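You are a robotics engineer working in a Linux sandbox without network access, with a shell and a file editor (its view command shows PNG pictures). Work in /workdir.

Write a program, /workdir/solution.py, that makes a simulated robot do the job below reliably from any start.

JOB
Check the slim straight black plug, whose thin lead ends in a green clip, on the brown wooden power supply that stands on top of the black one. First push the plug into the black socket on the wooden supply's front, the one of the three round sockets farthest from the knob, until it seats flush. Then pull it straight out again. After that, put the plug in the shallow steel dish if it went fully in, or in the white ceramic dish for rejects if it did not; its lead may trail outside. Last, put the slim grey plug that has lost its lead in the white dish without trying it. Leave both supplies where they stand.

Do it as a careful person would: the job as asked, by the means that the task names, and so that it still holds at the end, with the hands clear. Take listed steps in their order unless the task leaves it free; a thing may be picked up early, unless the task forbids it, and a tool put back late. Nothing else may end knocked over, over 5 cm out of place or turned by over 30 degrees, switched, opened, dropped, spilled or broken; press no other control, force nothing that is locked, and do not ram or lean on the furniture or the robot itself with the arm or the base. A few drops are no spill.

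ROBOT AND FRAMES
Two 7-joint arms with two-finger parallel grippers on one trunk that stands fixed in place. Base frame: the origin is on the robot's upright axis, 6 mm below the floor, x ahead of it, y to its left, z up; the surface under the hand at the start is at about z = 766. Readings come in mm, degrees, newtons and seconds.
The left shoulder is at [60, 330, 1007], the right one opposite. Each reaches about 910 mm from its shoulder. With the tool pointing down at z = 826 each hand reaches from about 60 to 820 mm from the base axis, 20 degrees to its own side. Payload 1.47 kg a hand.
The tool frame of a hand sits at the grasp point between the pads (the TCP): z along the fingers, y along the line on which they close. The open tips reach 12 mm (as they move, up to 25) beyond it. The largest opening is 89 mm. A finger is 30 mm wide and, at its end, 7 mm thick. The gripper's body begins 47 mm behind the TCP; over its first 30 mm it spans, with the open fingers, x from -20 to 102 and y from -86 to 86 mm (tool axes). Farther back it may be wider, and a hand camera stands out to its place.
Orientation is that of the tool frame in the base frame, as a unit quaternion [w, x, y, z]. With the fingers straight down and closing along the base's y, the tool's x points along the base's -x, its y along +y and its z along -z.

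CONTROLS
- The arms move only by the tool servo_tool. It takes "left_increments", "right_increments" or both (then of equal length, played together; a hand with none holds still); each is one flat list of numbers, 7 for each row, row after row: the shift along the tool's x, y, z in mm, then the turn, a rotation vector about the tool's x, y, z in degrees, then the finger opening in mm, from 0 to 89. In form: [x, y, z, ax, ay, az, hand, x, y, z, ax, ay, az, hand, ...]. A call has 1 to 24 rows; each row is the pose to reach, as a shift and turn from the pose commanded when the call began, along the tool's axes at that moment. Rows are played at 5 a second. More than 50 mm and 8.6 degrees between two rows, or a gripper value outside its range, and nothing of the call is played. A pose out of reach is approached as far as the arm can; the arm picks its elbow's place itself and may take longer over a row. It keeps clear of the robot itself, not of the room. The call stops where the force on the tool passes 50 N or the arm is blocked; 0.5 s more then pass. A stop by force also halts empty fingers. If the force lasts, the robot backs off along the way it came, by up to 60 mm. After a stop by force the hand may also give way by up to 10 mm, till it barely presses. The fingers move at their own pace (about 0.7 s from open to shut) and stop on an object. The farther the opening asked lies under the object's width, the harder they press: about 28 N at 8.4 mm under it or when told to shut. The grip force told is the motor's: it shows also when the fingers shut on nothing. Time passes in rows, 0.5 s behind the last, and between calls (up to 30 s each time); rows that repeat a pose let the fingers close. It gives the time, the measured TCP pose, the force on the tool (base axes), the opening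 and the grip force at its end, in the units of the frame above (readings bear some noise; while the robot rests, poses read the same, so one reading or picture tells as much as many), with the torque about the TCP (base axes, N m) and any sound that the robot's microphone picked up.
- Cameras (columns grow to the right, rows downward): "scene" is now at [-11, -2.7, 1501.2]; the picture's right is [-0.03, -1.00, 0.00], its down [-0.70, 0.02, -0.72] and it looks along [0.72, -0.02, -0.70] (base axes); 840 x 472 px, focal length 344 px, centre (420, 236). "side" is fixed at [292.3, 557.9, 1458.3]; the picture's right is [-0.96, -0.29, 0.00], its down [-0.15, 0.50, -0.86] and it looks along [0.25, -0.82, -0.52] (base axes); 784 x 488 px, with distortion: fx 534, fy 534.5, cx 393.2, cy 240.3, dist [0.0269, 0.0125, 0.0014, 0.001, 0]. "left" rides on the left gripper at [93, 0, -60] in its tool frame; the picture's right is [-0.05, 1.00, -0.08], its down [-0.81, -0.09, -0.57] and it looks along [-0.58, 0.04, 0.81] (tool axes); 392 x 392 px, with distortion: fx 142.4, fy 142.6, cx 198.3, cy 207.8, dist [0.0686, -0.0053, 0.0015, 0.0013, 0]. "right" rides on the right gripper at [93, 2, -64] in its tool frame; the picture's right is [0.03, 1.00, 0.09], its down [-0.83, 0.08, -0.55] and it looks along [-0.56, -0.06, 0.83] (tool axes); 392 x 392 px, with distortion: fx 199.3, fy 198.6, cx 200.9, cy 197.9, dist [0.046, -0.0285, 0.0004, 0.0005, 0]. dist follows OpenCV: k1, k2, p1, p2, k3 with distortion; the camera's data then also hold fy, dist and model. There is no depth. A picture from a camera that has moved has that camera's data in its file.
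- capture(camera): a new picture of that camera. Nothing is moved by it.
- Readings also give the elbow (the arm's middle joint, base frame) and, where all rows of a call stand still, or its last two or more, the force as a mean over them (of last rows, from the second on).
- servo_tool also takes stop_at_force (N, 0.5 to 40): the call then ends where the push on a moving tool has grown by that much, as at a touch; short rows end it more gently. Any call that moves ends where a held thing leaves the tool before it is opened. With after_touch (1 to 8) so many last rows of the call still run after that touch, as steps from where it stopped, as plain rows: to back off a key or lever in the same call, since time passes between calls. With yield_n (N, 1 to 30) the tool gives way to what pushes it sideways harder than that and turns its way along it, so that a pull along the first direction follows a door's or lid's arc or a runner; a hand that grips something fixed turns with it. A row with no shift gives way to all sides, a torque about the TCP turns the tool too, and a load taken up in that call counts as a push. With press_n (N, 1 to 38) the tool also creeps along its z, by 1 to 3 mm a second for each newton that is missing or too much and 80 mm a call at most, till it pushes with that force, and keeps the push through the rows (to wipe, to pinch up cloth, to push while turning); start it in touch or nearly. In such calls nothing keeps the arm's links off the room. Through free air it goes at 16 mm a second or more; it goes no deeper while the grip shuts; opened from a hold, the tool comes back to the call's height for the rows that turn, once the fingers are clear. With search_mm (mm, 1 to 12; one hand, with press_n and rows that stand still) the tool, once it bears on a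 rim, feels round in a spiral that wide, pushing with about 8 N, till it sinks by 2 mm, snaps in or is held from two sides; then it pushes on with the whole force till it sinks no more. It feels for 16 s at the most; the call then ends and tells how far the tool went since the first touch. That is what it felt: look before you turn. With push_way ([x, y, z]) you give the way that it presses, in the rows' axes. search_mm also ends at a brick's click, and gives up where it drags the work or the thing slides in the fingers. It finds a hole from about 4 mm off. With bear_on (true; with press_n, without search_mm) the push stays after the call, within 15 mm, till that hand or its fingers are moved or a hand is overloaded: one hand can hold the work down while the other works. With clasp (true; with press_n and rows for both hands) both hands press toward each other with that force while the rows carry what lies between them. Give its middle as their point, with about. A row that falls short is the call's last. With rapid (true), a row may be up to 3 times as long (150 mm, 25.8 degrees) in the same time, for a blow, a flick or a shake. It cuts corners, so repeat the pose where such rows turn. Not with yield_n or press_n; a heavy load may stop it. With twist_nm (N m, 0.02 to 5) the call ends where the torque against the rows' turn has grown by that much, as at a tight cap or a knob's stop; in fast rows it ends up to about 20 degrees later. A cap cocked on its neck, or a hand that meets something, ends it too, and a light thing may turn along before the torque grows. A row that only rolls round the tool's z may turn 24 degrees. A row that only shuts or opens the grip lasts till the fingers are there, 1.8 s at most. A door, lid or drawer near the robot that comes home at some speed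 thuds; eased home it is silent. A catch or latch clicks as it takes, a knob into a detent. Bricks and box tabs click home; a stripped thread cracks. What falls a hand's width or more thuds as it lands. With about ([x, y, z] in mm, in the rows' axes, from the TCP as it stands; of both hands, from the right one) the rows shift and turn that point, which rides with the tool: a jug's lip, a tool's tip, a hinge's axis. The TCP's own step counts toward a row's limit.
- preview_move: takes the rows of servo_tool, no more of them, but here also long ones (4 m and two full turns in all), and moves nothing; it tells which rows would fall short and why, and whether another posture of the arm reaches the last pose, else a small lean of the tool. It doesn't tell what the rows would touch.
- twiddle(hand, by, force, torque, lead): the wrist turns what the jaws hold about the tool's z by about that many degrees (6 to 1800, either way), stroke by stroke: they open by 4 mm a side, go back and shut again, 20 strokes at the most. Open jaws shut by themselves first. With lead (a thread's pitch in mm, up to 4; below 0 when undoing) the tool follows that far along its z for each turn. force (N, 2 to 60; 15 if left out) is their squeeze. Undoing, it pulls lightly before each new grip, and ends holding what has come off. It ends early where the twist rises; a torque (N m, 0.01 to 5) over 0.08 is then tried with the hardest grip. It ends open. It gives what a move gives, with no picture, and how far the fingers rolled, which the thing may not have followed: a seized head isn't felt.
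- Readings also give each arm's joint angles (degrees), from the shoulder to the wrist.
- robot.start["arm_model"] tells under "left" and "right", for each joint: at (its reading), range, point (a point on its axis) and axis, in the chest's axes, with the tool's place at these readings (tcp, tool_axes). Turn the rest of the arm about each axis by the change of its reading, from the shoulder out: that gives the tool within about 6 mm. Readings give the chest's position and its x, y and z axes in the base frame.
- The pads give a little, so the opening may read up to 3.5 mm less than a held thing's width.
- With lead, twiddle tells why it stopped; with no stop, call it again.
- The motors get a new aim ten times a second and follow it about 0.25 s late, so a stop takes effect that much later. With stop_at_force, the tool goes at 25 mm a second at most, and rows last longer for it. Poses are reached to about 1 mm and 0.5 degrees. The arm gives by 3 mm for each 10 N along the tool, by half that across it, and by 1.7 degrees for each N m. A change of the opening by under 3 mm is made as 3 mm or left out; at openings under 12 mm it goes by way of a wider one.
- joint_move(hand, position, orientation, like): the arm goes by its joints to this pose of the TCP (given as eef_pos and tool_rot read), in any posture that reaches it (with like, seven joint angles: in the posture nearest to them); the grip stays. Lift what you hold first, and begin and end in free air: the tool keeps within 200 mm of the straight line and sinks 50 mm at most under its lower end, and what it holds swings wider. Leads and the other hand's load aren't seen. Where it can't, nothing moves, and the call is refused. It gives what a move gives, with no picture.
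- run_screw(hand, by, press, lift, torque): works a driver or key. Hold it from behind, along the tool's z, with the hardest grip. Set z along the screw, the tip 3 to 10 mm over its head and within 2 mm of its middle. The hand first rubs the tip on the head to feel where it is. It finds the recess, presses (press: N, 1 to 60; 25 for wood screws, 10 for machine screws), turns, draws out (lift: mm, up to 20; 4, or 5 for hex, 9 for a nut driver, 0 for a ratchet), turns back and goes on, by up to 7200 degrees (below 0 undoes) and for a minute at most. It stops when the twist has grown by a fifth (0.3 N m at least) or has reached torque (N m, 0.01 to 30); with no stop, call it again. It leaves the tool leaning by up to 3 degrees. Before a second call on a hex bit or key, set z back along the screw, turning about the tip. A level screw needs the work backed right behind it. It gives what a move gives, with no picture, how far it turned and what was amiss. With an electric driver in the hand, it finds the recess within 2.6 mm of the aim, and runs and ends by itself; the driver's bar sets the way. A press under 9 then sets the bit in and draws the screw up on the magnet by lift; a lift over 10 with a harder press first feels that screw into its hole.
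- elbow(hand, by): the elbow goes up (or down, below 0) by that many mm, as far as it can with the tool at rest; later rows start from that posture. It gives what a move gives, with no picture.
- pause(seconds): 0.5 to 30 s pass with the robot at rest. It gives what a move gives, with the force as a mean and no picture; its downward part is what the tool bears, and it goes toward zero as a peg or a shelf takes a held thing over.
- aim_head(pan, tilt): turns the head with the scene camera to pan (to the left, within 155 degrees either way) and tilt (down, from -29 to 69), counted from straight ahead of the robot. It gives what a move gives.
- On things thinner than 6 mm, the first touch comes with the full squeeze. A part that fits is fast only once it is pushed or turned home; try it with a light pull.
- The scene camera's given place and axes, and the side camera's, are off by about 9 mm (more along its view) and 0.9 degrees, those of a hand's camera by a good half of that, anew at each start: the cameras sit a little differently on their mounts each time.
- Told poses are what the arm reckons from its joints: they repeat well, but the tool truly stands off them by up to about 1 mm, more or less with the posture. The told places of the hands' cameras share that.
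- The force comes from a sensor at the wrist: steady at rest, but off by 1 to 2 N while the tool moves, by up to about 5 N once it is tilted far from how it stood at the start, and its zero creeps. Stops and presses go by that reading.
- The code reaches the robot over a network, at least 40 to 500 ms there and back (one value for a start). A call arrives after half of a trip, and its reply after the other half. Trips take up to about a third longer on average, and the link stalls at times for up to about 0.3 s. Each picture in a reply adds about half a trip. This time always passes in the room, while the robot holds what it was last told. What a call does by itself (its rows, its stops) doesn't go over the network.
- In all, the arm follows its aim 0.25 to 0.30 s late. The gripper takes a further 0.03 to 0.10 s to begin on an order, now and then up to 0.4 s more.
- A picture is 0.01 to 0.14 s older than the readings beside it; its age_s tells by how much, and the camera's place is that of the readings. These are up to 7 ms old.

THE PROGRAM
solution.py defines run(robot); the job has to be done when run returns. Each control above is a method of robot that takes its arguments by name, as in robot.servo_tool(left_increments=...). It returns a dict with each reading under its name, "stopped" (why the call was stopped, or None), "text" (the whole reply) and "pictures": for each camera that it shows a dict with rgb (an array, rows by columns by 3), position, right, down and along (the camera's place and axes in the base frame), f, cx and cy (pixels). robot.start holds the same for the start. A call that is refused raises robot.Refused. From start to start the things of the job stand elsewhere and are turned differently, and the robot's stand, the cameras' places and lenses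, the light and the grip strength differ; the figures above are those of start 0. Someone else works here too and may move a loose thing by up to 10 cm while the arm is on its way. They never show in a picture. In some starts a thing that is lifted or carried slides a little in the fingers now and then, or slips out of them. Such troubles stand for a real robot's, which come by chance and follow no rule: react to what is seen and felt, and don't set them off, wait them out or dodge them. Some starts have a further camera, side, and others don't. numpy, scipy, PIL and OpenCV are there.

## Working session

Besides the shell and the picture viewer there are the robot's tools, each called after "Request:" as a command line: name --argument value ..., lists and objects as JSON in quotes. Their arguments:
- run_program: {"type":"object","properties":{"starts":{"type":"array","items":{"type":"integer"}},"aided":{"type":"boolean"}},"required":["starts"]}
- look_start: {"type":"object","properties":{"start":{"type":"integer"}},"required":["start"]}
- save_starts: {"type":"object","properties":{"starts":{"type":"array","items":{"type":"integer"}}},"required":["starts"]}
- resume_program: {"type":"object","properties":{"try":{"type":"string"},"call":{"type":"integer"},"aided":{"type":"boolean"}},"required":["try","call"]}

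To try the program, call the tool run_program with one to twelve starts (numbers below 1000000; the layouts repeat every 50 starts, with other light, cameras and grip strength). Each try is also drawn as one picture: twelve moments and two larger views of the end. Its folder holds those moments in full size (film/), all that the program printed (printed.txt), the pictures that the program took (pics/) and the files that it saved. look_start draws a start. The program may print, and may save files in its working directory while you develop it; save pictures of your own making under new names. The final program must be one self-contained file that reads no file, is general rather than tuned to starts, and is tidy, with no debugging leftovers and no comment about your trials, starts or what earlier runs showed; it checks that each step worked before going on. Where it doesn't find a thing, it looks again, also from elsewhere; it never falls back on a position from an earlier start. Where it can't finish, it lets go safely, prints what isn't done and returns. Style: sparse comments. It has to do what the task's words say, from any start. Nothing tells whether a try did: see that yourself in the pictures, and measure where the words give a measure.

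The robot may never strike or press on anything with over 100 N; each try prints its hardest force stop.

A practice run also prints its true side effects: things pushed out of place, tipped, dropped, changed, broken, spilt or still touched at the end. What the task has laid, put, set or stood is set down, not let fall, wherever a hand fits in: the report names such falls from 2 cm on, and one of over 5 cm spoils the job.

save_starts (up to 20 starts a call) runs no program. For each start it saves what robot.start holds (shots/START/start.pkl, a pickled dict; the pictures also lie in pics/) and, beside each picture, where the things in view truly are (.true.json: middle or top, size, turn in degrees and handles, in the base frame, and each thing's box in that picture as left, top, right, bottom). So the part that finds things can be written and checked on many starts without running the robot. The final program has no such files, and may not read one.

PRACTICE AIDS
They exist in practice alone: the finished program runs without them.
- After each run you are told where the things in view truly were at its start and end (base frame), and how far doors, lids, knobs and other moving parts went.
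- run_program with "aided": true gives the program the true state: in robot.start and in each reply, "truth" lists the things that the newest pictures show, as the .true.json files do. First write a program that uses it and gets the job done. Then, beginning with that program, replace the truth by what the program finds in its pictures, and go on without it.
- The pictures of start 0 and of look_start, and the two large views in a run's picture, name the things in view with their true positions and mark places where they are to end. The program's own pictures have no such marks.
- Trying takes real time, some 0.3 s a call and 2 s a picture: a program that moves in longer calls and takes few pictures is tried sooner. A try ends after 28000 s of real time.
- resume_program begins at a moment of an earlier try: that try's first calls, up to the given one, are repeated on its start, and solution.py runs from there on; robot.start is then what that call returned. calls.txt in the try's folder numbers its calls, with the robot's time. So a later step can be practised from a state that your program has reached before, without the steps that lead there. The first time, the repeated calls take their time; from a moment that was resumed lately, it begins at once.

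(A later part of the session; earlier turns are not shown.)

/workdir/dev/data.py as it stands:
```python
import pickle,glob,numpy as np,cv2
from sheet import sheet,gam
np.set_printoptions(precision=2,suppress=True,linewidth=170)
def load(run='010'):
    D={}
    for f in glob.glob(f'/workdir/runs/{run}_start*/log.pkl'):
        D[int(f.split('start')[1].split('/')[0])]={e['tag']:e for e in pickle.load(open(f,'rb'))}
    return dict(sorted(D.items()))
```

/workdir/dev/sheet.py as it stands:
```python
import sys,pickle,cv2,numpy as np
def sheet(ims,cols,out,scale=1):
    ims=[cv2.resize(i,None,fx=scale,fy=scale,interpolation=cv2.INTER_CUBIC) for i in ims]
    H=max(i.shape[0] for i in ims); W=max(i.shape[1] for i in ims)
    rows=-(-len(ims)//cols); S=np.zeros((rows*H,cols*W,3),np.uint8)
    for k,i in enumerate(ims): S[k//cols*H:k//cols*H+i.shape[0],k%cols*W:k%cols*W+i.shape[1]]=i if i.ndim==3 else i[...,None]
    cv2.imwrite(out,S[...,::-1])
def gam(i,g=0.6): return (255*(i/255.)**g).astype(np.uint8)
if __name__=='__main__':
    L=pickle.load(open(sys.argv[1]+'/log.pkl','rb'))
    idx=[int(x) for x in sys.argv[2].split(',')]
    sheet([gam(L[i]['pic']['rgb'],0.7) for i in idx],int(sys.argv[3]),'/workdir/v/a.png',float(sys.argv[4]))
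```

Request:
run_program --starts '[0,2,3,4,5,6,7,8,9,12,16,19]' --aided true

```text
start 0: the program ran to its end; ended at 172 s after 100 calls; force stops 0; side effects: none; picture: runs/014_start0/film.png
truly, at the start (base frame, mm): straight black plug middle [520.0, -89.0, 771.0], turned -2.0 degrees; wooden power supply middle [849.0, -143.0, 940.0], turned -92.0 degrees; steel parts dish middle [457.0, -226.0, 776.0], turned 175.0 degrees; straight grey plug middle [447.0, -8.0, 771.0], turned -85.0 degrees; white solvent dish middle [559.0, 32.0, 784.0], turned 177.0 degrees; thin green-clip lead middle [446.0, -241.0, 775.0]
truly, at the end (base frame, mm): straight black plug middle [456.0, -226.0, 775.0], turned 4.0 degrees; wooden power supply middle [849.0, -142.0, 940.0], turned -91.0 degrees; steel parts dish middle [457.0, -226.0, 776.0], turned 175.0 degrees; straight grey plug middle [562.0, 38.0, 775.0], turned -30.0 degrees; white solvent dish middle [559.0, 32.0, 784.0], turned 177.0 degrees; wooden supply switch middle [757.0, -181.0, 955.0], turned to -12.0 degrees (shut -12.0, open 12.0); wooden supply knob middle [755.0, -184.0, 927.0], turned to -135.0 degrees (shut -135.0, open 135.0); flux tub middle [656.0, -93.0, 783.0], turned -104.0 degrees; red supply lead middle [723.0, -34.0, 772.0]; black supply lead middle [719.0, -11.0, 771.0]; iron temperature wheel middle [670.0, -190.0, 785.0], turned to 25.0 degrees (shut -125.0, open 125.0); voltage knob middle [756.0, -165.0, 817.0], turned to -135.0 degrees (shut -135.0, open 135.0); lead junction block middle [709.0, 75.0, 772.0], turned 111.0 degrees; angled black plug middle [755.0, -103.0, 780.0], turned -91.0 degrees; test pin lead middle [629.0, 139.0, 768.0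]; angled red plug middle [755.0, -133.0, 780.0], turned -91.0 degrees
truly, parts that move: wooden supply switch turns from -12 (shut) to 12 (open) degrees: -12 at the start, -12 to -12 on the way, -12 at the end; wooden supply knob turns from -135 (shut) to 135 (open) degrees: -135 at the start, -135 to -135 on the way, -135 at the end; iron temperature wheel turns from -125 (shut) to 125 (open) degrees: 25 at the start, 25 to 25 on the way, 25 at the end; voltage knob turns from -135 (shut) to 135 (open) degrees: -135 at the start, -135 to -135 on the way, -135 at the end; dc supply switch turns from -12 (shut) to 12 (open) degrees: -12 at the start, -12 to -12 on the way, -12 at the end; tweezer leaf turns from 0 (shut) to 3 (open) degrees: 3.2 at the start, 3.2 to 3.2 on the way, 3.2 at the end; nipper handle turns from 0 (shut) to 30 (open) degrees: 29.8 at the start, 29.8 to 29.8 on the way, 29.8 at the end

start 2: the program ran to its end; ended at 164 s after 98 calls; force stops 0; side effects: none; picture: runs/014_start2/film.png
truly, at the start (base frame, mm): straight black plug middle [537.0, -47.0, 762.0], turned 3.0 degrees; wooden power supply middle [870.0, -74.0, 931.0], turned -87.0 degrees; steel parts dish middle [362.0, -39.0, 767.0], turned -66.0 degrees; straight grey plug middle [462.0, 45.0, 761.0], turned -73.0 degrees; white solvent dish middle [403.0, 129.0, 774.0], turned -11.0 degrees
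truly, at the end (base frame, mm): straight black plug middle [362.0, -39.0, 766.0], turned 3.0 degrees; wooden power supply middle [871.0, -74.0, 931.0], turned -87.0 degrees; steel parts dish middle [362.0, -39.0, 767.0], turned -66.0 degrees; straight grey plug middle [406.0, 132.0, 765.0], turned -30.0 degrees; white solvent dish middle [403.0, 129.0, 774.0], turned -11.0 degrees; thin green-clip lead middle [475.0, -116.0, 762.0]; test pin lead middle [628.0, 189.0, 759.0]; yellow test pin middle [583.0, 284.0, 761.0], turned 152.0 degrees; flux tub middle [672.0, -66.0, 773.0], turned -115.0 degrees; usb test socket middle [594.0, 311.0, 761.0], turned 176.0 degrees; lead junction block middle [713.0, 132.0, 763.0], turned 115.0 degrees; black crocodile clip middle [632.0, 282.0, 761.0], turned -143.0 degrees; black supply lead middle [731.0, 48.0, 761.0]; green test clip middle [461.0, -266.0, 762.0], turned -137.0 degrees; red supply lead middle [735.0, 24.0, 762.0]; iron temperature wheel middle [696.0, -136.0, 776.0], turned to 25.0 degrees (shut -125.0, open 125.0)
truly, parts that move: wooden supply switch turns from -12 (shut) to 12 (open) degrees: -12 at the start, -12 to -12 on the way, -12 at the end; wooden supply knob turns from -135 (shut) to 135 (open) degrees: -135 at the start, -135 to -135 on the way, -135 at the end; voltage knob turns from -135 (shut) to 135 (open) degrees: -135 at the start, -135 to -135 on the way, -135 at the end; iron temperature wheel turns from -125 (shut) to 125 (open) degrees: 25 at the start, 25 to 25 on the way, 25 at the end; dc supply switch turns from -12 (shut) to 12 (open) degrees: -12 at the start, -12 to -12 on the way, -12 at the end; nipper handle turns from 0 (shut) to 30 (open) degrees: 29.8 at the start,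 29.8 to 29.8 on the way, 29.8 at the end; tweezer leaf turns from 0 (shut) to 3 (open) degrees: 3.2 at the start, 3.2 to 3.2 on the way, 3.2 at the end

start 3: the program ran to its end; ended at 149 s after 101 calls; force stops 0; side effects: none; picture: runs/014_start3/film.png
truly, at the start (base frame, mm): straight black plug middle [483.0, -79.0, 774.0], turned -4.0 degrees; wooden power supply middle [813.0, -147.0, 943.0], turned -96.0 degrees; steel parts dish middle [416.0, -127.0, 779.0], turned -97.0 degrees; straight grey plug middle [425.0, 19.0, 774.0], turned -89.0 degrees; white solvent dish middle [283.0, 115.0, 787.0], turned 154.0 degrees
truly, at the end (base frame, mm): straight black plug middle [415.0, -127.0, 779.0], turned 4.0 degrees; wooden power supply middle [814.0, -147.0, 943.0], turned -97.0 degrees; steel parts dish middle [416.0, -127.0, 779.0], turned -97.0 degrees; straight grey plug middle [285.0, 120.0, 778.0], turned -30.0 degrees; white solvent dish middle [283.0, 115.0, 787.0], turned 154.0 degrees; thin green-clip lead middle [469.0, -194.0, 777.0]; test pin lead middle [601.0, 144.0, 772.0]; green test clip middle [384.0, -282.0, 775.0], turned -134.0 degrees; yellow test pin middle [568.0, 244.0, 774.0], turned 145.0 degrees; flux tub middle [634.0, -64.0, 786.0], turned -84.0 degrees; usb test socket middle [582.0, 269.0, 774.0], turned 170.0 degrees
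truly, parts that move: wooden supply switch turns from -12 (shut) to 12 (open) degrees: -12 at the start, -12 to -12 on the way, -12 at the end; wooden supply knob turns from -135 (shut) to 135 (open) degrees: -135 at the start, -135 to -135 on the way, -135 at the end; voltage knob turns from -135 (shut) to 135 (open) degrees: -135 at the start, -135 to -135 on the way, -135 at the end; iron temperature wheel turns from -125 (shut) to 125 (open) degrees: 25 at the start, 25 to 25 on the way, 25 at the end; dc supply switch turns from -12 (shut) to 12 (open) degrees: -12 at the start, -12 to -12 on the way, -12 at the end; tweezer leaf turns from 0 (shut) to 3 (open) degrees: 3.2 at the start, 3.2 to 3.2 on the way, 3.2 at the end; nipper handle turns from 0 (shut) to 30 (open) degrees: 29.8 at the start, 29.8 to 29.8 on the way, 29.8 at the end

start 4: the program ran to its end; ended at 140 s after 78 calls; force stops 0; side effects: none; picture: runs/014_start4/film.png
truly, at the start (base frame, mm): straight black plug middle [467.0, -64.0, 755.0], turned -5.0 degrees; wooden power supply middle [793.0, -138.0, 924.0], turned -95.0 degrees; steel parts dish middle [359.0, -205.0, 760.0], turned 111.0 degrees; straight grey plug middle [421.0, 33.0, 755.0], turned -102.0 degrees; white solvent dish middle [342.0, 102.0, 768.0], turned 7.0 degrees; wooden supply switch middle [699.0, -170.0, 939.0], turned to -12.0 degrees (shut -12.0, open 12.0); thin green-clip lead middle [392.0, -223.0, 757.0]; wooden supply knob middle [696.0, -172.0, 911.0], turned to -135.0 degrees (shut -135.0, open 135.0)
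truly, at the end (base frame, mm): straight black plug middle [358.0, -204.0, 759.0], turned 3.0 degrees; wooden power supply middle [793.0, -138.0, 924.0], turned -96.0 degrees; steel parts dish middle [359.0, -204.0, 760.0], turned 111.0 degrees; straight grey plug middle [421.0, 33.0, 755.0], turned -102.0 degrees; white solvent dish middle [342.0, 102.0, 768.0], turned 7.0 degrees; flux tub middle [575.0, -7.0, 767.0], turned -107.0 degrees; thin green-clip lead middle [444.0, -241.0, 758.0]; test pin lead middle [589.0, 156.0, 753.0]; green test clip middle [368.0, -274.0, 756.0], turned -135.0 degrees; iron temperature wheel middle [612.0, -175.0, 769.0], turned to 25.0 degrees (shut -125.0, open 125.0); black supply lead middle [672.0, 2.0, 755.0]; lead junction block middle [666.0, 88.0, 757.0], turned 107.0 degrees; red supply lead middle [673.0, -22.0, 756.0]; usb test socket middle [574.0, 282.0, 755.0], turned 168.0 degrees; angled black plug middle [703.0, -92.0, 764.0], turned -95.0 degrees; angled red plug middle [701.0, -121.0, 764.0], turned -95.0 degrees
truly, parts that move: wooden supply switch turns from -12 (shut) to 12 (open) degrees: -12 at the start, -12 to -12 on the way, -12 at the end; wooden supply knob turns from -135 (shut) to 135 (open) degrees: -135 at the start, -135 to -135 on the way, -135 at the end; iron temperature wheel turns from -125 (shut) to 125 (open) degrees: 25 at the start, 25 to 25 on the way, 25 at the end; voltage knob turns from -135 (shut) to 135 (open) degrees: -135 at the start, -135 to -135 on the way, -135 at the end; dc supply switch turns from -12 (shut) to 12 (open) degrees: -12 at the start, -12 to -12 on the way, -12 at the end; tweezer leaf turns from 0 (shut) to 3 (open) degrees: 3.2 at the start, 3.2 to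 3.2 on the way, 3.2 at the end; nipper handle turns from 0 (shut) to 30 (open) degrees: 29.8 at the start, 29.8 to 29.8 on the way, 29.8 at the end
^^^^^^^^^^^^^^^^^^^^
  File "solution.py", line 349, in go
    raise Setback(f'the {self.side} hand did not reach {np.round(place)}')
<run_path>.Setback: the right hand did not reach [350.  50. 845.]

start 5: the program ran to its end; ended at 178 s after 99 calls; force stops 0; side effects: none; picture: runs/014_start5/film.png
truly, at the start (base frame, mm): straight black plug middle [470.0, -16.0, 773.0], turned 0.0 degrees; wooden power supply middle [801.0, -64.0, 943.0], turned -91.0 degrees; steel parts dish middle [348.0, -89.0, 779.0], turned 79.0 degrees; straight grey plug middle [421.0, 66.0, 773.0], turned -106.0 degrees; white solvent dish middle [266.0, 44.0, 786.0], turned -16.0 degrees
truly, at the end (base frame, mm): straight black plug middle [341.0, -87.0, 777.0], turned -160.0 degrees; wooden power supply middle [801.0, -64.0, 943.0], turned -91.0 degrees; steel parts dish middle [348.0, -89.0, 779.0], turned 79.0 degrees; straight grey plug middle [268.0, 50.0, 777.0], turned -30.0 degrees; white solvent dish middle [266.0, 44.0, 786.0], turned -16.0 degrees; thin green-clip lead middle [405.0, -176.0, 778.0]; green test clip middle [379.0, -228.0, 774.0], turned -132.0 degrees; flux tub middle [593.0, -45.0, 785.0], turned -131.0 degrees; iron temperature wheel middle [623.0, -115.0, 787.0], turned to 25.0 degrees (shut -125.0, open 125.0)
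truly, parts that move: wooden supply switch turns from -12 (shut) to 12 (open) degrees: -12 at the start, -12 to -12 on the way, -12 at the end; wooden supply knob turns from -135 (shut) to 135 (open) degrees: -135 at the start, -135 to -135 on the way, -135 at the end; iron temperature wheel turns from -125 (shut) to 125 (open) degrees: 25 at the start, 25 to 25 on the way, 25 at the end; voltage knob turns from -135 (shut) to 135 (open) degrees: -135 at the start, -135 to -135 on the way, -135 at the end; dc supply switch turns from -12 (shut) to 12 (open) degrees: -12 at the start, -12 to -12 on the way, -12 at the end; nipper handle turns from 0 (shut) to 30 (open) degrees: 29.8 at the start, 29.8 to 29.8 on the way, 29.8 at the end; tweezer leaf turns from 0 (shut) to 3 (open) degrees: 3.2 at the start, 3.2 to 3.2 on the way, 3.2 at the end

start 6: the program ran to its end; ended at 117 s after 77 calls; force stops 0; side effects: none; picture: runs/014_start6/film.png
truly, at the start (base frame, mm): straight black plug middle [518.0, -4.0, 774.0], turned 4.0 degrees; wooden power supply middle [855.0, -29.0, 943.0], turned -89.0 degrees; steel parts dish middle [351.0, -183.0, 779.0], turned -115.0 degrees; straight grey plug middle [460.0, 91.0, 773.0], turned -88.0 degrees; white solvent dish middle [353.0, 91.0, 786.0], turned 88.0 degrees
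truly, at the end (base frame, mm): straight black plug middle [348.0, -181.0, 778.0], turned 105.0 degrees; wooden power supply middle [855.0, -29.0, 943.0], turned -89.0 degrees; steel parts dish middle [352.0, -183.0, 779.0], turned -115.0 degrees; straight grey plug middle [460.0, 91.0, 773.0], turned -88.0 degrees; white solvent dish middle [353.0, 91.0, 786.0], turned 88.0 degrees; flux tub middle [625.0, 32.0, 786.0], turned -118.0 degrees; test pin lead middle [607.0, 233.0, 771.0]; green test clip middle [452.0, -211.0, 774.0], turned -131.0 degrees; thin green-clip lead middle [447.0, -236.0, 782.0]; yellow test pin middle [562.0, 328.0, 773.0], turned 153.0 degrees; black supply lead middle [711.0, 92.0, 773.0]; lead junction block middle [693.0, 176.0, 775.0], turned 116.0 degrees; red supply lead middle [716.0, 69.0, 774.0]; usb test socket middle [573.0, 354.0, 773.0], turned 177.0 degrees; black crocodile clip middle [610.0, 326.0, 773.0], turned -143.0 degrees; angled black plug middle [756.0, 4.0, 783.0], turned -86.0 degrees
truly, parts that move: wooden supply switch turns from -12 (shut) to 12 (open) degrees: -12 at the start, -12 to -12 on the way, -12 at the end; wooden supply knob turns from -135 (shut) to 135 (open) degrees: -135 at the start, -135 to -135 on the way, -135 at the end; voltage knob turns from -135 (shut) to 135 (open) degrees: -135 at the start, -135 to -135 on the way, -135 at the end; iron temperature wheel turns from -125 (shut) to 125 (open) degrees: 25 at the start, 25 to 25 on the way, 25 at the end; dc supply switch turns from -12 (shut) to 12 (open) degrees: -12 at the start, -12 to -12 on the way, -12 at the end; nipper handle turns from 0 (shut) to 30 (open) degrees: 29.8 at the start, 29.8 to 29.8 on the way, 29.8 at the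 end; tweezer leaf turns from 0 (shut) to 3 (open) degrees: 3.2 at the start, 3.2 to 3.2 on the way, 3.2 at the end
^^^^^^^^^^^^^^^^^^^^
  File "solution.py", line 349, in go
    raise Setback(f'the {self.side} hand did not reach {np.round(place)}')
<run_path>.Setback: the right hand did not reach [386.  91. 865.]

start 7: the program ran to its end; ended at 129 s after 77 calls; force stops 0; side effects: none; picture: runs/014_start7/film.png
truly, at the start (base frame, mm): straight black plug middle [561.0, -79.0, 761.0], turned -4.0 degrees; wooden power supply middle [891.0, -150.0, 930.0], turned -97.0 degrees; steel parts dish middle [373.0, -99.0, 766.0], turned -167.0 degrees; straight grey plug middle [511.0, 1.0, 760.0], turned -100.0 degrees; white solvent dish middle [396.0, 9.0, 773.0], turned -106.0 degrees
truly, at the end (base frame, mm): straight black plug middle [373.0, -98.0, 765.0], turned 6.0 degrees; wooden power supply middle [891.0, -150.0, 930.0], turned -97.0 degrees; steel parts dish middle [373.0, -99.0, 766.0], turned -167.0 degrees; straight grey plug middle [511.0, 1.0, 760.0], turned -100.0 degrees; white solvent dish middle [396.0, 9.0, 773.0], turned -106.0 degrees; thin green-clip lead middle [484.0, -151.0, 761.0]; flux tub middle [692.0, -32.0, 772.0], turned -137.0 degrees; green test clip middle [463.0, -281.0, 761.0], turned -145.0 degrees; test pin lead middle [679.0, 143.0, 758.0]; yellow test pin middle [647.0, 243.0, 760.0], turned 145.0 degrees; black supply lead middle [764.0, -10.0, 760.0]; lead junction block middle [757.0, 76.0, 762.0], turned 108.0 degrees; red supply lead middle [766.0, -33.0, 761.0]; usb test socket middle [661.0, 269.0, 760.0], turned 169.0 degrees; black crocodile clip middle [695.0, 235.0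, 760.0], turned -150.0 degrees; angled black plug middle [797.0, -103.0, 769.0], turned -94.0 degrees
truly, parts that move: wooden supply switch turns from -12 (shut) to 12 (open) degrees: -12 at the start, -12 to -12 on the way, -12 at the end; wooden supply knob turns from -135 (shut) to 135 (open) degrees: -135 at the start, -135 to -135 on the way, -135 at the end; voltage knob turns from -135 (shut) to 135 (open) degrees: -135 at the start, -135 to -135 on the way, -135 at the end; iron temperature wheel turns from -125 (shut) to 125 (open) degrees: 25 at the start, 25 to 25 on the way, 25 at the end; dc supply switch turns from -12 (shut) to 12 (open) degrees: -12 at the start, -12 to -12 on the way, -12 at the end; nipper handle turns from 0 (shut) to 30 (open) degrees: 29.8 at the start, 29.8 to 29.8 on the way, 29.8 at the end; tweezer leaf turns from 0 (shut) to 3 (open) degrees: 3.2 at the start, 3.2 to 3.2 on the way, 3.2 at the end
^^^^^^^^^^^^^^^^^^^^
  File "solution.py", line 349, in go
    raise Setback(f'the {self.side} hand did not reach {np.round(place)}')
<run_path>.Setback: the right hand did not reach [442.  13. 850.]

start 8: the program ran to its end; ended at 168 s after 103 calls; force stops 0; side effects: none; picture: runs/014_start8/film.png
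truly, at the start (base frame, mm): straight black plug middle [528.0, -53.0, 760.0], turned 6.0 degrees; wooden power supply middle [862.0, -64.0, 929.0], turned -84.0 degrees; steel parts dish middle [342.0, -263.0, 765.0], turned -165.0 degrees; straight grey plug middle [455.0, 14.0, 760.0], turned -73.0 degrees; white solvent dish middle [318.0, 7.0, 773.0], turned 22.0 degrees
truly, at the end (base frame, mm): straight black plug middle [337.0, -262.0, 764.0], turned 23.0 degrees; wooden power supply middle [861.0, -65.0, 929.0], turned -83.0 degrees; steel parts dish middle [342.0, -263.0, 765.0], turned -165.0 degrees; straight grey plug middle [323.0, 10.0, 764.0], turned -30.0 degrees; white solvent dish middle [318.0, 7.0, 773.0], turned 22.0 degrees; green test clip middle [457.0, -272.0, 760.0], turned -110.0 degrees; thin green-clip lead middle [440.0, -298.0, 766.0]; flux tub middle [642.0, 25.0, 772.0], turned -109.0 degrees; iron temperature wheel middle [691.0, -134.0, 774.0], turned to 25.0 degrees (shut -125.0, open 125.0)
truly, parts that move: wooden supply switch turns from -12 (shut) to 12 (open) degrees: -12 at the start, -12 to -12 on the way, -12 at the end; wooden supply knob turns from -135 (shut) to 135 (open) degrees: -135 at the start, -135 to -135 on the way, -135 at the end; voltage knob turns from -135 (shut) to 135 (open) degrees: -135 at the start, -135 to -135 on the way, -135 at the end; iron temperature wheel turns from -125 (shut) to 125 (open) degrees: 25 at the start, 25 to 25 on the way, 25 at the end; dc supply switch turns from -12 (shut) to 12 (open) degrees: -12 at the start, -12 to -12 on the way, -12 at the end; nipper handle turns from 0 (shut) to 30 (open) degrees: 29.8 at the start, 29.8 to 29.8 on the way, 29.8 at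 the end; tweezer leaf turns from 0 (shut) to 3 (open) degrees: 3.2 at the start, 3.2 to 3.2 on the way, 3.2 at the end

start 9: the program ran to its end; ended at 163 s after 102 calls; force stops 0; side effects: none; picture: runs/014_start9/film.png
truly, at the start (base frame, mm): straight black plug middle [474.0, -41.0, 772.0], turned -2.0 degrees; wooden power supply middle [803.0, -98.0, 941.0], turned -92.0 degrees; steel parts dish middle [327.0, -139.0, 777.0], turned -128.0 degrees; straight grey plug middle [426.0, 52.0, 771.0], turned -105.0 degrees; white solvent dish middle [328.0, 60.0, 785.0], turned -66.0 degrees
truly, at the end (base frame, mm): straight black plug middle [323.0, -138.0, 776.0], turned 176.0 degrees; wooden power supply middle [803.0, -98.0, 941.0], turned -92.0 degrees; steel parts dish middle [327.0, -139.0, 777.0], turned -128.0 degrees; straight grey plug middle [318.0, 65.0, 775.0], turned -30.0 degrees; white solvent dish middle [321.0, 57.0, 785.0], turned -64.0 degrees; thin green-clip lead middle [397.0, -216.0, 778.0]; flux tub middle [544.0, -14.0, 784.0], turned -63.0 degrees; green test clip middle [377.0, -250.0, 772.0], turned -131.0 degrees; iron temperature wheel middle [624.0, -144.0, 786.0], turned to 25.0 degrees (shut -125.0, open 125.0); test pin lead middle [585.0, 186.0, 769.0]; wooden supply switch middle [711.0, -134.0, 956.0], turned to -12.0 degrees (shut -12.0, open 12.0); wooden supply knob middle [708.0, -137.0, 928.0], turned to -135.0 degrees (shut -135.0, open 135.0); red supply lead middle [677.0, 12.0, 772.0]; black supply lead middle [675.0, 36.0, 771.0]; lead junction block middle [665.0, 121.0, 773.0], turned 110.0 degrees; yellow test pin middle [549.0, 285.0, 771.0], turned 147.0 degrees
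truly, parts that move: wooden supply switch turns from -12 (shut) to 12 (open) degrees: -12 at the start, -12 to -12 on the way, -12 at the end; wooden supply knob turns from -135 (shut) to 135 (open) degrees: -135 at the start, -135 to -135 on the way, -135 at the end; iron temperature wheel turns from -125 (shut) to 125 (open) degrees: 25 at the start, 25 to 25 on the way, 25 at the end; voltage knob turns from -135 (shut) to 135 (open) degrees: -135 at the start, -135 to -135 on the way, -135 at the end; dc supply switch turns from -12 (shut) to 12 (open) degrees: -12 at the start, -12 to -12 on the way, -12 at the end; tweezer leaf turns from 0 (shut) to 3 (open) degrees: 3.2 at the start, 3.2 to 3.2 on the way, 3.2 at the end; nipper handle turns from 0 (shut) to 30 (open) degrees: 29.8 at the start, 29.8 to 29.8 on the way, 29.8 at the end

start 12: the program ran to its end; ended at 135 s after 89 calls; force stops 0; side effects: wood plug grey is still touched; picture: runs/014_start12/film.png
truly, at the start (base frame, mm): straight black plug middle [566.0, -36.0, 756.0], turned 1.0 degrees; wooden power supply middle [898.0, -75.0, 925.0], turned -89.0 degrees; steel parts dish middle [369.0, 126.0, 761.0], turned 60.0 degrees; straight grey plug middle [495.0, 39.0, 756.0], turned -73.0 degrees; white solvent dish middle [593.0, 56.0, 769.0], turned 171.0 degrees; thin green-clip lead middle [487.0, -184.0, 753.0]
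truly, at the end (base frame, mm): straight black plug middle [367.0, 126.0, 762.0], turned 0.0 degrees; wooden power supply middle [898.0, -75.0, 925.0], turned -89.0 degrees; steel parts dish middle [369.0, 126.0, 761.0], turned 60.0 degrees; straight grey plug middle [597.0, 20.0, 846.0], turned -29.0 degrees; white solvent dish middle [593.0, 56.0, 769.0], turned 171.0 degrees; flux tub middle [718.0, 24.0, 768.0], turned -101.0 degrees; thin green-clip lead middle [457.0, -59.0, 756.0]; red supply lead middle [766.0, 28.0, 757.0]; black supply lead middle [762.0, 51.0, 756.0]; iron temperature wheel middle [721.0, -131.0, 770.0], turned to 25.0 degrees (shut -125.0, open 125.0); lead junction block middle [748.0, 136.0, 758.0], turned 113.0 degrees; test pin lead middle [664.0, 196.0, 753.0]; angled black plug middle [804.0, -38.0, 765.0], turned -89.0 degrees; angled red plug middle [804.0, -68.0, 765.0], turned -89.0 degrees; voltage knob middle [806.0, -101.0, 802.0], turned to -135.0 degrees (shut -135.0, open 135.0); soldering iron middle [782.0, -131.0, 764.0], turned 2.0 degrees
truly, parts that move: wooden supply switch turns from -12 (shut) to 12 (open) degrees: -12 at the start, -12 to -12 on the way, -12 at the end; wooden supply knob turns from -135 (shut) to 135 (open) degrees: -135 at the start, -135 to -135 on the way, -135 at the end; voltage knob turns from -135 (shut) to 135 (open) degrees: -135 at the start, -135 to -135 on the way, -135 at the end; iron temperature wheel turns from -125 (shut) to 125 (open) degrees: 25 at the start, 25 to 25 on the way, 25 at the end; dc supply switch turns from -12 (shut) to 12 (open) degrees: -12 at the start, -12 to -12 on the way, -12 at the end; nipper handle turns from 0 (shut) to 30 (open) degrees: 29.8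 at the start, 29.8 to 29.8 on the way, 29.8 at the end; tweezer leaf turns from 0 (shut) to 3 (open) degrees: 3.2 at the start, 3.2 to 3.2 on the way, 3.2 at the end
^^^^^^^^^^^^^^^^^^^^
  File "solution.py", line 349, in go
    raise Setback(f'the {self.side} hand did not reach {np.round(place)}')
<run_path>.Setback: the right hand did not reach [592.  56. 839.]

start 16: the program ran to its end; ended at 147 s after 93 calls; force stops 0; side effects: none; picture: runs/014_start16/film.png
truly, at the start (base frame, mm): straight black plug middle [564.0, -72.0, 768.0], turned -2.0 degrees; wooden power supply middle [896.0, -129.0, 937.0], turned -95.0 degrees; steel parts dish middle [423.0, -72.0, 773.0], turned 152.0 degrees; straight grey plug middle [503.0, 22.0, 768.0], turned -85.0 degrees; white solvent dish middle [384.0, 115.0, 781.0], turned 86.0 degrees
truly, at the end (base frame, mm): straight black plug middle [424.0, -73.0, 773.0], turned 4.0 degrees; wooden power supply middle [896.0, -129.0, 937.0], turned -95.0 degrees; steel parts dish middle [423.0, -72.0, 773.0], turned 152.0 degrees; straight grey plug middle [388.0, 119.0, 772.0], turned 150.0 degrees; white solvent dish middle [384.0, 115.0, 781.0], turned 86.0 degrees; thin green-clip lead middle [520.0, -141.0, 769.0]; flux tub middle [629.0, -107.0, 780.0], turned -64.0 degrees; test pin lead middle [674.0, 155.0, 766.0]; yellow test pin middle [638.0, 254.0, 768.0], turned 147.0 degrees; green test clip middle [472.0, -276.0, 769.0], turned -144.0 degrees; usb test socket middle [651.0, 280.0, 768.0], turned 171.0 degrees; black crocodile clip middle [686.0, 248.0, 768.0], turned -148.0 degrees; lead junction block middle [754.0, 91.0, 770.0], turned 110.0 degrees
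truly, parts that move: wooden supply switch turns from -12 (shut) to 12 (open) degrees: -12 at the start, -12 to -12 on the way, -12 at the end; wooden supply knob turns from -135 (shut) to 135 (open) degrees: -135 at the start, -135 to -135 on the way, -135 at the end; iron temperature wheel turns from -125 (shut) to 125 (open) degrees: 25 at the start, 25 to 25 on the way, 25 at the end; voltage knob turns from -135 (shut) to 135 (open) degrees: -135 at the start, -135 to -135 on the way, -135 at the end; dc supply switch turns from -12 (shut) to 12 (open) degrees: -12 at the start, -12 to -12 on the way, -12 at the end; nipper handle turns from 0 (shut) to 30 (open) degrees: 29.8 at the start, 29.8 to 29.8 on the way, 29.8 at the end

start 19: the program ran to its end; ended at 131 s after 85 calls; force stops 0; side effects: solvent dish tipped; solvent dish was pushed out of place; solvent dish is still touched; picture: runs/014_start19/film.png
truly, at the start (base frame, mm): straight black plug middle [535.0, -150.0, 774.0], turned -7.0 degrees; wooden power supply middle [858.0, -233.0, 943.0], turned -97.0 degrees; steel parts dish middle [417.0, -398.0, 779.0], turned 174.0 degrees; straight grey plug middle [493.0, -61.0, 773.0], turned -109.0 degrees; white solvent dish middle [423.0, -38.0, 787.0], turned 77.0 degrees
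truly, at the end (base frame, mm): straight black plug middle [416.0, -400.0, 778.0], turned 4.0 degrees; wooden power supply middle [858.0, -233.0, 943.0], turned -97.0 degrees; steel parts dish middle [417.0, -398.0, 779.0], turned 174.0 degrees; straight grey plug middle [470.0, -121.0, 773.0], turned -109.0 degrees; white solvent dish middle [436.0, -37.0, 803.0], turned 79.0 degrees; test pin lead middle [663.0, 67.0, 771.0]; flux tub middle [666.0, -144.0, 786.0], turned -64.0 degrees; yellow test pin middle [635.0, 168.0, 773.0], turned 143.0 degrees; lead junction block middle [738.0, -4.0, 775.0], turned 106.0 degrees; black supply lead middle [741.0, -90.0, 773.0]; red supply lead middle [741.0, -114.0, 774.0]; black crocodile clip middle [683.0, 158.0, 773.0], turned -153.0 degrees; usb test socket middle [651.0, 193.0, 773.0], turned 167.0 degrees; green test clip middle [413.0, -334.0, 774.0], turned -145.0 degrees; usb test lead middle [736.0, 128.0, 780.0]; crocodile lead middle [743.0, 115.0, 771.0]
truly, parts that move: wooden supply switch turns from -12 (shut) to 12 (open) degrees: -12 at the start, -12 to -12 on the way, -12 at the end; wooden supply knob turns from -135 (shut) to 135 (open) degrees: -135 at the start, -135 to -135 on the way, -135 at the end; voltage knob turns from -135 (shut) to 135 (open) degrees: -135 at the start, -135 to -135 on the way, -135 at the end; iron temperature wheel turns from -125 (shut) to 125 (open) degrees: 25 at the start, 25 to 25 on the way, 25 at the end; dc supply switch turns from -12 (shut) to 12 (open) degrees: -12 at the start, -12 to -12 on the way, -12 at the end; tweezer leaf turns from 0 (shut) to 3 (open) degrees: 3.2 at the start, 3.2 to 3.2 on the way, 3.2 at the end; nipper handle turns from 0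 (shut) to 30 (open) degrees: 29.8 at the start, 29.8 to 29.8 on the way, 29.8 at the end
^^^^^^^^^^^^^^^^^^^^
  File "solution.py", line 349, in go
    raise Setback(f'the {self.side} hand did not reach {np.round(place)}')
<run_path>.Setback: the right hand did not reach [471. -41. 800.]
```

```bash
cd /workdir; for s in 0 2 3 4 5 6 7 8 9 12 16 19; do f=runs/014_start$s/trace.txt; echo "== $s"; (grep -E "TRUTH (gripped|carried|pushed|over)" $f | sed -E 's/.*TRUTH ([a-z]+) (dish )?([a-z]+).*\] (-?[0-9.]+ [0-9]+) in tool (\[[^]]*\]).*/\1 \3 \4 \5/' | tr -s ' ' | tr '\n' ';'; echo; grep -E "left press|\] touch \[|\] search|>>" $f | grep -v "heard:" | cut -c1-170 | tr -s ' '; grep -B1 ">> servo_tool heard" $f | grep -v ">>" | grep -v '^--' | cut -c1-70 | tr -s ' ' | tr '\n' ' '; echo ) ; done
```

```text
== 0
gripped black -1.0 90 [-4.36 0.24 32.49];carried black -91.0 90 [-4.66 -0.03 32.31];pushed black -93.0 90 [-4.41 0.41 31.25];over black 0.0 84 [-4.8 -0.13 31.82];gripped grey -85.0 90 [ 5.14 0.23 20.69];over grey -30.0 90 [ 5.15 -0.26 21.52];
[36 p10 t75] left press 22.84 [-2.7 2. 20.4] [-0.76 1.26 3.76]
[42 p13 t85] touch [9.68 0.21 0.46] [-1.4 -0.8 0.6] [-2.4 -0.7 22.8] 
[51 p14 t95] push [10.61 1.96 -0.42] [-17.8 -4.3 1.6] [ 0.6 -1.1 2 [58 p15 t101] pull [11.2 0.27 0.32] [11.9 3.6 -1.6] [-3.4 0.8 23. 
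== 2
gripped black 3.0 90 [-4.51 -0.27 30.97];carried black -86.0 90 [-4.37 -0.76 32.16];pushed black -87.0 90 [-3.6 -0.24 31.13];over black 0.0 83 [-5.61 -0.19 31.37];gripped grey -73.0 90 [ 4.3 0.21 21.48];over grey -30.0 90 [ 4.09 -0.52 21.49];
[37 p10 t74] left press 23.27 [-1.8 1.1 24.1] [-0.66 0.81 2.73]
[44 p13 t85] touch [10.78 0.02 -0.37] [-0.9 -0.3 0.2] [-1.6 0.2 23.7] 
[50 p14 t91] push [11.16 1.18 -1.02] [-12.4 -4.4 1.5] [-0.5 0. 2 [55 p15 t96] pull [12.29 0.38 -0.22] [ 5.9 1.8 -2.1] [-1.7 0.6 24.  
== 3
gripped black -3.0 90 [-6.55 0.14 30.41];carried black -95.0 90 [-6.02 1.78 30.92];pushed black -97.0 90 [-5.63 2.39 30.45];over black 0.0 84 [-5.5 0.4 30.17];gripped grey -90.0 90 [ 6.42 0.33 20.63];over grey -30.0 90 [ 5.97 0.88 20.6 ];
[37 p10 t66] left press 23.65 [-2.2 1.9 24.8] [-0.93 0.47 5.32]
[45 p13 t74] touch [ 2.38 0.12 -1.02] [-1.6 0.2 1.1] [-0.6 1.6 23.8] 
[47 p14 t80] >> servo_tool the right tool went since the first touch: [10.0, -1.4, 2.8] | stopped in row 4 (right hand): it sank and bears again, or is held from two s
[47 p14 t80] search [11.89 0.6 -0.17] [-2.2 -0.1 0.7] [-0.5 1.6 23.8] 
[53 p15 t85] push [12.41 1.41 -0.25] [-11.7 -1.7 1. ] [ 0.5 1.3 2 [58 p16 t88] pull [13.37 0.6 -0.19] [ 5. 2.4 -1.7] [-0.3 1.5 24.1 
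== 4
gripped black -5.0 90 [-6.03 0.06 30.53];carried black -95.0 90 [-6.67 0.17 30.2 ];pushed black -97.0 88 [-5.81 0.42 29.82];over black -1.0 84 [-5.34 -0.44 30.22];
[37 p10 t77] left press 24.29 [-2.8 2.1 25.4] [0.2 0.94 3.98]
[45 p13 t89] touch [10.57 -0.25 -0.34] [-1.7 -0.7 0.5] [-3.2 0.4 24.6] 
[52 p14 t96] push [11.35 1.04 -0.11] [-12.7 -4.2 1.6] [ 0.4 0.7 2 [58 p15 t101] pull [12.11 -0.42 -0.96] [ 9. 3.8 -0.4] [-3.7 -0.2 24. 
== 5
gripped black -1.0 90 [-5.85 -0.06 31.28];carried black -90.0 90 [-5.36 -0.44 31.3 ];pushed black -91.0 90 [-6.26 -0.08 31.24];over black 1.0 84 [-4.63 0.33 34.09];gripped grey -106.0 90 [ 6.51 -0.61 20.8 ];over grey -30.0 90 [ 6.18 -0.67 20.48];
[37 p10 t77] left press 25.24 [-4. 2. 25.1] [-1.31 -0.13 5.83]
[45 p13 t88] touch [ 0.85 -0.09 -0.35] [-1.2 0.2 -1. ] [-3.8 2.8 26.1] 
[47 p14 t94] >> servo_tool the right tool went since the first touch: [10.0, -1.9, 2.6] | stopped in row 4 (right hand): it sank and bears again, or is held from two s
[47 p14 t94] search [10.67 -1.12 1.95] [-2.4 -0.7 0. ] [-4.1 2.8 25.9] 
[52 p15 t99] push [11.44 -0.56 1.94] [-10.2 -3.2 1.4] [-2. 3.1 2 [57 p16 t104] pull [12.38 -1.33 1.81] [ 7.2 2.2 -2.8] [-3.5 2.8 26. 
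== 6
gripped black 4.0 90 [-5.06 0.71 30.64];carried black -88.0 90 [-3.95 -0.11 31.08];pushed black -90.0 89 [-4.52 0.02 31.81];over black 1.0 81 [-4.94 0.38 31.47];
[37 p10 t65] left press 24.26 [-3.7 1.4 24.9] [-1.17 -0.52 4.21]
[45 p13 t76] touch [ 8.87 -0.02 -0.52] [-1.4 0.3 -2.1] [-4.6 0.6 24.5] 
[52 p14 t82] push [10.82 0.63 -0.45] [-10.6 -2.2 -0.7] [-2.8 0.7 2 [57 p15 t86] pull [11.83 0.4 -1.46] [ 8.7 4.4 -5.5] [-4.3 0.7 24.6 
== 7
gripped black -4.0 90 [-4.13 0.45 31.66];carried black -99.0 90 [-5.43 -0.84 31.28];pushed black -98.0 90 [-5.69 -1.07 30.54];over black 1.0 84 [-4.75 0.16 31.54];
[37 p10 t71] left press 21.79 [-0.6 0.6 20.7] [-1.43 -0.02 4.98]
[45 p13 t79] touch [-0.23 0.72 -0.58] [-1.2 0.3 -0.5] [-1. 0.5 21.9] 
[47 p14 t84] >> servo_tool the right tool went since the first touch: [9.6, -2.5, 2.1] | stopped in row 4 (right hand): it sank and bears again, or is held from two si
[47 p14 t84] search [9.57 0.28 1.91] [-2.5 -0.1 0.2] [ 0. 0. 21.8] 
[52 p15 t89] push [9.91 0.75 1.59] [-12.2 -0.4 1.9] [ 0.9 -0.1 21.2 [57 p16 t94] pull [10.91 0.34 1.67] [ 8. 0.6 -1.5] [-2.2 0.6 22.1 
== 8
gripped black 6.0 90 [-5.33 0.24 30.86];carried black -84.0 90 [-3.89 -0.47 31.34];pushed black -85.0 91 [-4.16 -0.16 30.6 ];over black 0.0 83 [-6.13 0.29 31.2 ];gripped grey -74.0 90 [ 4.95 0.12 21.3 ];over grey -30.0 90 [ 4.55 -0.91 21.49];
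[37 p10 t75] left press 23.61 [-3.7 1.7 23.7] [-0.78 0.67 2.79]
[45 p13 t86] touch [10.27 0.26 -0.37] [-1.9 -0.3 -0.6] [-3.3 1.6 24.5] 
[54 p14 t95] push [11.21 2.11 -1.87] [-18.9 -6. 2.2] [-1.1 1.3 2 [62 p15 t103] pull [10.42 -1.08 -0.87] [16.2 7.6 -4.8] [-3. -0.3 23. 
== 9
gripped black -2.0 90 [-5.07 -0.19 30.78];carried black -91.0 90 [-6.03 -0.62 30.55];pushed black -93.0 90 [-6.54 -0.44 30.66];over black 0.0 82 [-5.6 0.46 29.94];gripped grey -106.0 90 [ 4.16 -0.64 20.48];over grey -30.0 90 [ 5.38 -1.49 21.29];
[37 p10 t71] left press 24.64 [-2.3 1.6 24.3] [-0.61 -0.34 3.49]
[45 p13 t82] touch [10.94 -0.14 -0.66] [-1.8 -0.3 -0.4] [-1.8 1.6 24.9] 
[53 p14 t90] push [11.85 1.96 -0.79] [-18.2 -4.7 1.1] [ 1.1 1.6 2 [60 p15 t96] pull [12.7 1.01 -0.49] [12.1 6. -2.7] [-2.1 2. 25.5 
== 12
gripped black 1.0 90 [-4.02 0.63 33.04];carried black -89.0 90 [-2.72 -0.04 33.03];pushed black -89.0 90 [-2.75 0.63 32.41];over black 0.0 82 [-4.33 -0.16 33.33];gripped grey -73.0 90 [ 7.39 0.04 20.32];
[37 p10 t68] left press 22.65 [-0.1 1.1 22. ] [-0.38 -0.95 3.43]
[45 p13 t78] touch [10.72 0.32 -0.51] [-1.2 0.1 -0.9] [ 0.4 2.1 22.3] 
[49 p14 t82] push [10.99 0.62 -0.68] [-8.9 -1.7 -0.2] [ 0.9 1.9 22.2 [54 p15 t86] pull [11.71 0.5 -1.11] [11.3 4.9 -5.7] [-0.6 2.3 22.7 
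== 16
gripped black -2.0 90 [-3.72 0.27 32.19];carried black -93.0 91 [-3.56 -1.51 32.22];pushed black -95.0 90 [-4.1 -1.85 31.79];over black 0.0 82 [-4.09 0.57 32.22];gripped grey -85.0 90 [ 4.09 -1.66 21.11];over grey -30.0 90 [ 5.23 -1.35 20.98];
[35 p10 t67] left press 21.97 [ 1.5 0.6 21.1] [-1.42 0.87 3.92]
[43 p13 t78] touch [10.35 0.53 -0.16] [-1.9 -0.6 0.2] [ 1.3 1.4 22. ] 
[47 p14 t81] push [10.56 1.06 -0.53] [-8.6 -2.1 0. ] [ 1.9 1.3 21.7 [51 p15 t84] pull [11.49 0.32 0.19] [5.5 1.8 1. ] [ 0.8 1.5 22. ] h 
== 19
gripped black -7.0 90 [-5.01 0.09 31.53];carried black -97.0 90 [-4.77 0.09 31.93];pushed black -97.0 90 [-5. -0.35 30.66];over black 0.0 85 [-4.81 -0.39 30.11];
[37 p10 t68] left press 21.45 [ 2.8 -1. 22.9] [-0.12 1.35 3.21]
[45 p13 t77] touch [1.34 0.28 0.19] [ 0.2 -0.4 0.3] [ 5.3 -0.4 21. ] 
[47 p14 t80] >> servo_tool the right tool went since the first touch: [9.4, -1.8, -0.1] | stopped in row 4 (right hand): it sank and bears again, or is held from two s
[47 p14 t80] search [10.71 0.35 -0.76] [-2.1 -1.3 0.6] [ 4.5 -0.2 20.9] 
[54 p15 t86] push [11.18 1.22 -1.47] [-16.1 -3.7 2.6] [ 6.5 -0.8 2 [60 p16 t91] pull [12.17 0.27 -0.75] [10.5 0.9 -1.2] [ 4. 0.4 21.3 
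```

```bash
cd /workdir && for s in 4 12 19 9 5; do echo "== $s"; grep -v "^ " runs/014_start$s/trace.txt | grep -A30 "dish steel" | grep "^\[" | cut -c1-200; done; tail -4 runs/014_start4/calls.txt | cut -c1-400; cd dev; python -c "
from data import *
ims=[cv2.imread(sorted(glob.glob(f'../runs/014_start{s}/film/*'))[11])[...,::-1] for s in (4,6,12,19)]
print(sorted(glob.glob('../runs/014_start4/film/*')))
sheet(ims,2,'../v/a.png',1)"
```

```text
== 4
[68 p16 t120] dish steel dish [ 360.  -204.5  750.3] 1.08
[71 p17 t123]    TRUTH over dish black [359.0, -205.0, 772.0] -1.0 84 in tool [-5.34 -0.44 30.22] fresh supply [793.0, -138.0, 924.0] -96.0
[72 p17 t128] set down True [-0.7  -0.37  2.93]
[76 p18 t132] in dish [(array([ 358.47, -181.18,  757.2 ,   89.15]), 0.8389758)]
[78 p18 t140] t recent call last):
[78 p18 t140] end cpu 13.67
== 12
[64 p16 t103] dish steel dish [367.5  124.5  751.58] 1.05
[67 p17 t106]    TRUTH over dish black [367.0, 125.0, 772.0] 0.0 82 in tool [-4.33 -0.16 33.33] fresh supply [898.0, -75.0, 925.0] -89.0
[68 p17 t110] set down True [-0.6   0.26  3.35]
[72 p18 t114] in dish [(array([366.61, 147.85, 758.48,  88.82]), 0.8446466)]
[75 p19 t118] close grey plug [509.05  44.68 755.78  16.77] 0.87
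[77 p20 t119] close grey plug [509.76  43.5  755.78  16.82] 0.79
[82 p20 t127] touch True [-1.65  0.28 -0.28]
[83 p20 t129] grip 8.5 [-1.75  0.38 -0.28] [0.  0.4 0.3]
[84 p21 t129]    TRUTH gripped grey  [495.0, 40.0, 756.0] -73.0 90 in tool [ 7.39  0.04 20.32] fresh supply [898.0, -75.0, 925.0] -89.0
[88 p22 t134] dish white dish [591.5   56.5  751.58] 1.03
[89 p22 t134] Traceback (most recent call last):
[89 p22 t134] end cpu 14.05
== 19
[70 p17 t109] dish steel dish [ 416.   -399.    769.19] 1.08
[73 p18 t112]    TRUTH over dish black [416.0, -401.0, 792.0] 0.0 85 in tool [-4.81 -0.39 30.11] fresh supply [858.0, -233.0, 943.0] -97.0
[74 p18 t117] set down True [ 0.1  -0.58  2.24]
[78 p19 t121] in dish [(array([ 414.39, -376.53,  776.09,   91.86]), 0.8424839)]
[81 p20 t126] close grey plug [508.95 -67.83 773.39 340.58] 0.92
[83 p21 t127] close grey plug [471.2  -61.79 773.39 271.29] 0.33
[85 p21 t131] Traceback (most recent call last):
[85 p21 t131] end cpu 13.56
== 9
[70 p16 t113] dish steel dish [ 327.   -139.    767.53] 1.1
[73 p17 t116]    TRUTH over dish black [327.0, -140.0, 790.0] 0.0 82 in tool [-5.6   0.46 29.94] fresh supply [803.0, -98.0, 941.0] -92.0
[74 p17 t121] set down True [0.2  0.23 2.7 ]
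[78 p18 t125] in dish [(array([ 322.89, -115.32,  774.43,   95.19]), 0.8934297)]
[81 p19 t130] close grey plug [442.58  46.95 771.73 344.45] 0.93
[83 p20 t132] close grey plug [442.59  46.93 771.73 344.49] 0.93
[88 p20 t140] touch True [-0.45 -0.05 -0.03]
[89 p20 t142] grip 8.2 [-0.45 -0.05 -0.03] [0.2 0.  0.2]
[90 p21 t142]    TRUTH gripped grey  [426.0, 52.0, 772.0] -106.0 90 in tool [ 4.16 -0.64 20.48] fresh supply [803.0, -98.0, 941.0] -92.0
[93 p22 t147] dish white dish [318.    58.5  767.53] 1.1
[96 p23 t150]    TRUTH over dish grey  [319.0, 64.0, 790.0] -30.0 90 in tool [ 5.38 -1.49 21.29] fresh supply [803.0, -98.0, 941.0] -92.0
[97 p23 t155] set down True [-0.6   0.5   1.27]
[101 p24 t160] in dish [(array([325.76,  79.43, 774.23,  59.81]), 0.5451369)]
[102 p24 t163] end cpu 15.11
== 5
[67 p17 t124] dish steel dish [347.5  -90.   767.06] 1.1
[70 p18 t128]    TRUTH over dish black [347.0, -87.0, 787.0] 1.0 84 in tool [-4.63  0.33 34.09] fresh supply [801.0, -64.0, 943.0] -91.0
[71 p18 t131] set down True [-0.4   1.07  6.16]
[75 p19 t136] in dish [(array([341.19, -63.97, 773.96,  97.83]), 0.847991)]
[78 p20 t142] close grey plug [435.67  61.36 771.26 343.38] 0.9
[80 p21 t144] close grey plug [435.57  61.96 771.26 343.96] 0.92
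[85 p21 t153] touch True [-0.79 -0.37  1.84]
[86 p21 t155] grip 8.5 [-0.79 -0.37  1.74] [0.4 0.1 0.3]
[87 p22 t155]    TRUTH gripped grey  [421.0, 66.0, 773.0] -106.0 90 in tool [ 6.51 -0.61 20.8 ] fresh supply [801.0, -64.0, 943.0] -91.0
[90 p23 t160] dish white dish [265.5   43.   767.06] 1.1
[93 p24 t164]    TRUTH over dish grey  [269.0, 48.0, 790.0] -30.0 90 in tool [ 6.18 -0.67 20.48] fresh supply [801.0, -64.0, 943.0] -91.0
[94 p24 t169] set down True [ 0.6  -0.2   3.34]
[98 p25 t175] in dish [(array([276.54,  64.38, 773.76,  59.87]), 0.63376504)]
[99 p25 t178] end cpu 15.78
75 132.3 s servo_tool
76 132.6 s capture
77 133.9 s servo_tool
78 139.9 s servo_tool
['../runs/014_start4/film/00_0s.png', '../runs/014_start4/film/01_7s.png', '../runs/014_start4/film/02_21s.png', '../runs/014_start4/film/03_39s.png', '../runs/014_start4/film/04_50s.png', '../runs/014_start4/film/05_64s.png', '../runs/014_start4/film/06_77s.png', '../runs/014_start4/film/07_89s.png', '../runs/014_start4/film/08_100s.png', '../runs/014_start4/film/09_113s.png', '../runs/014_start4/film/10_128s.png', '../runs/014_start4/film/11_140s.png']
```

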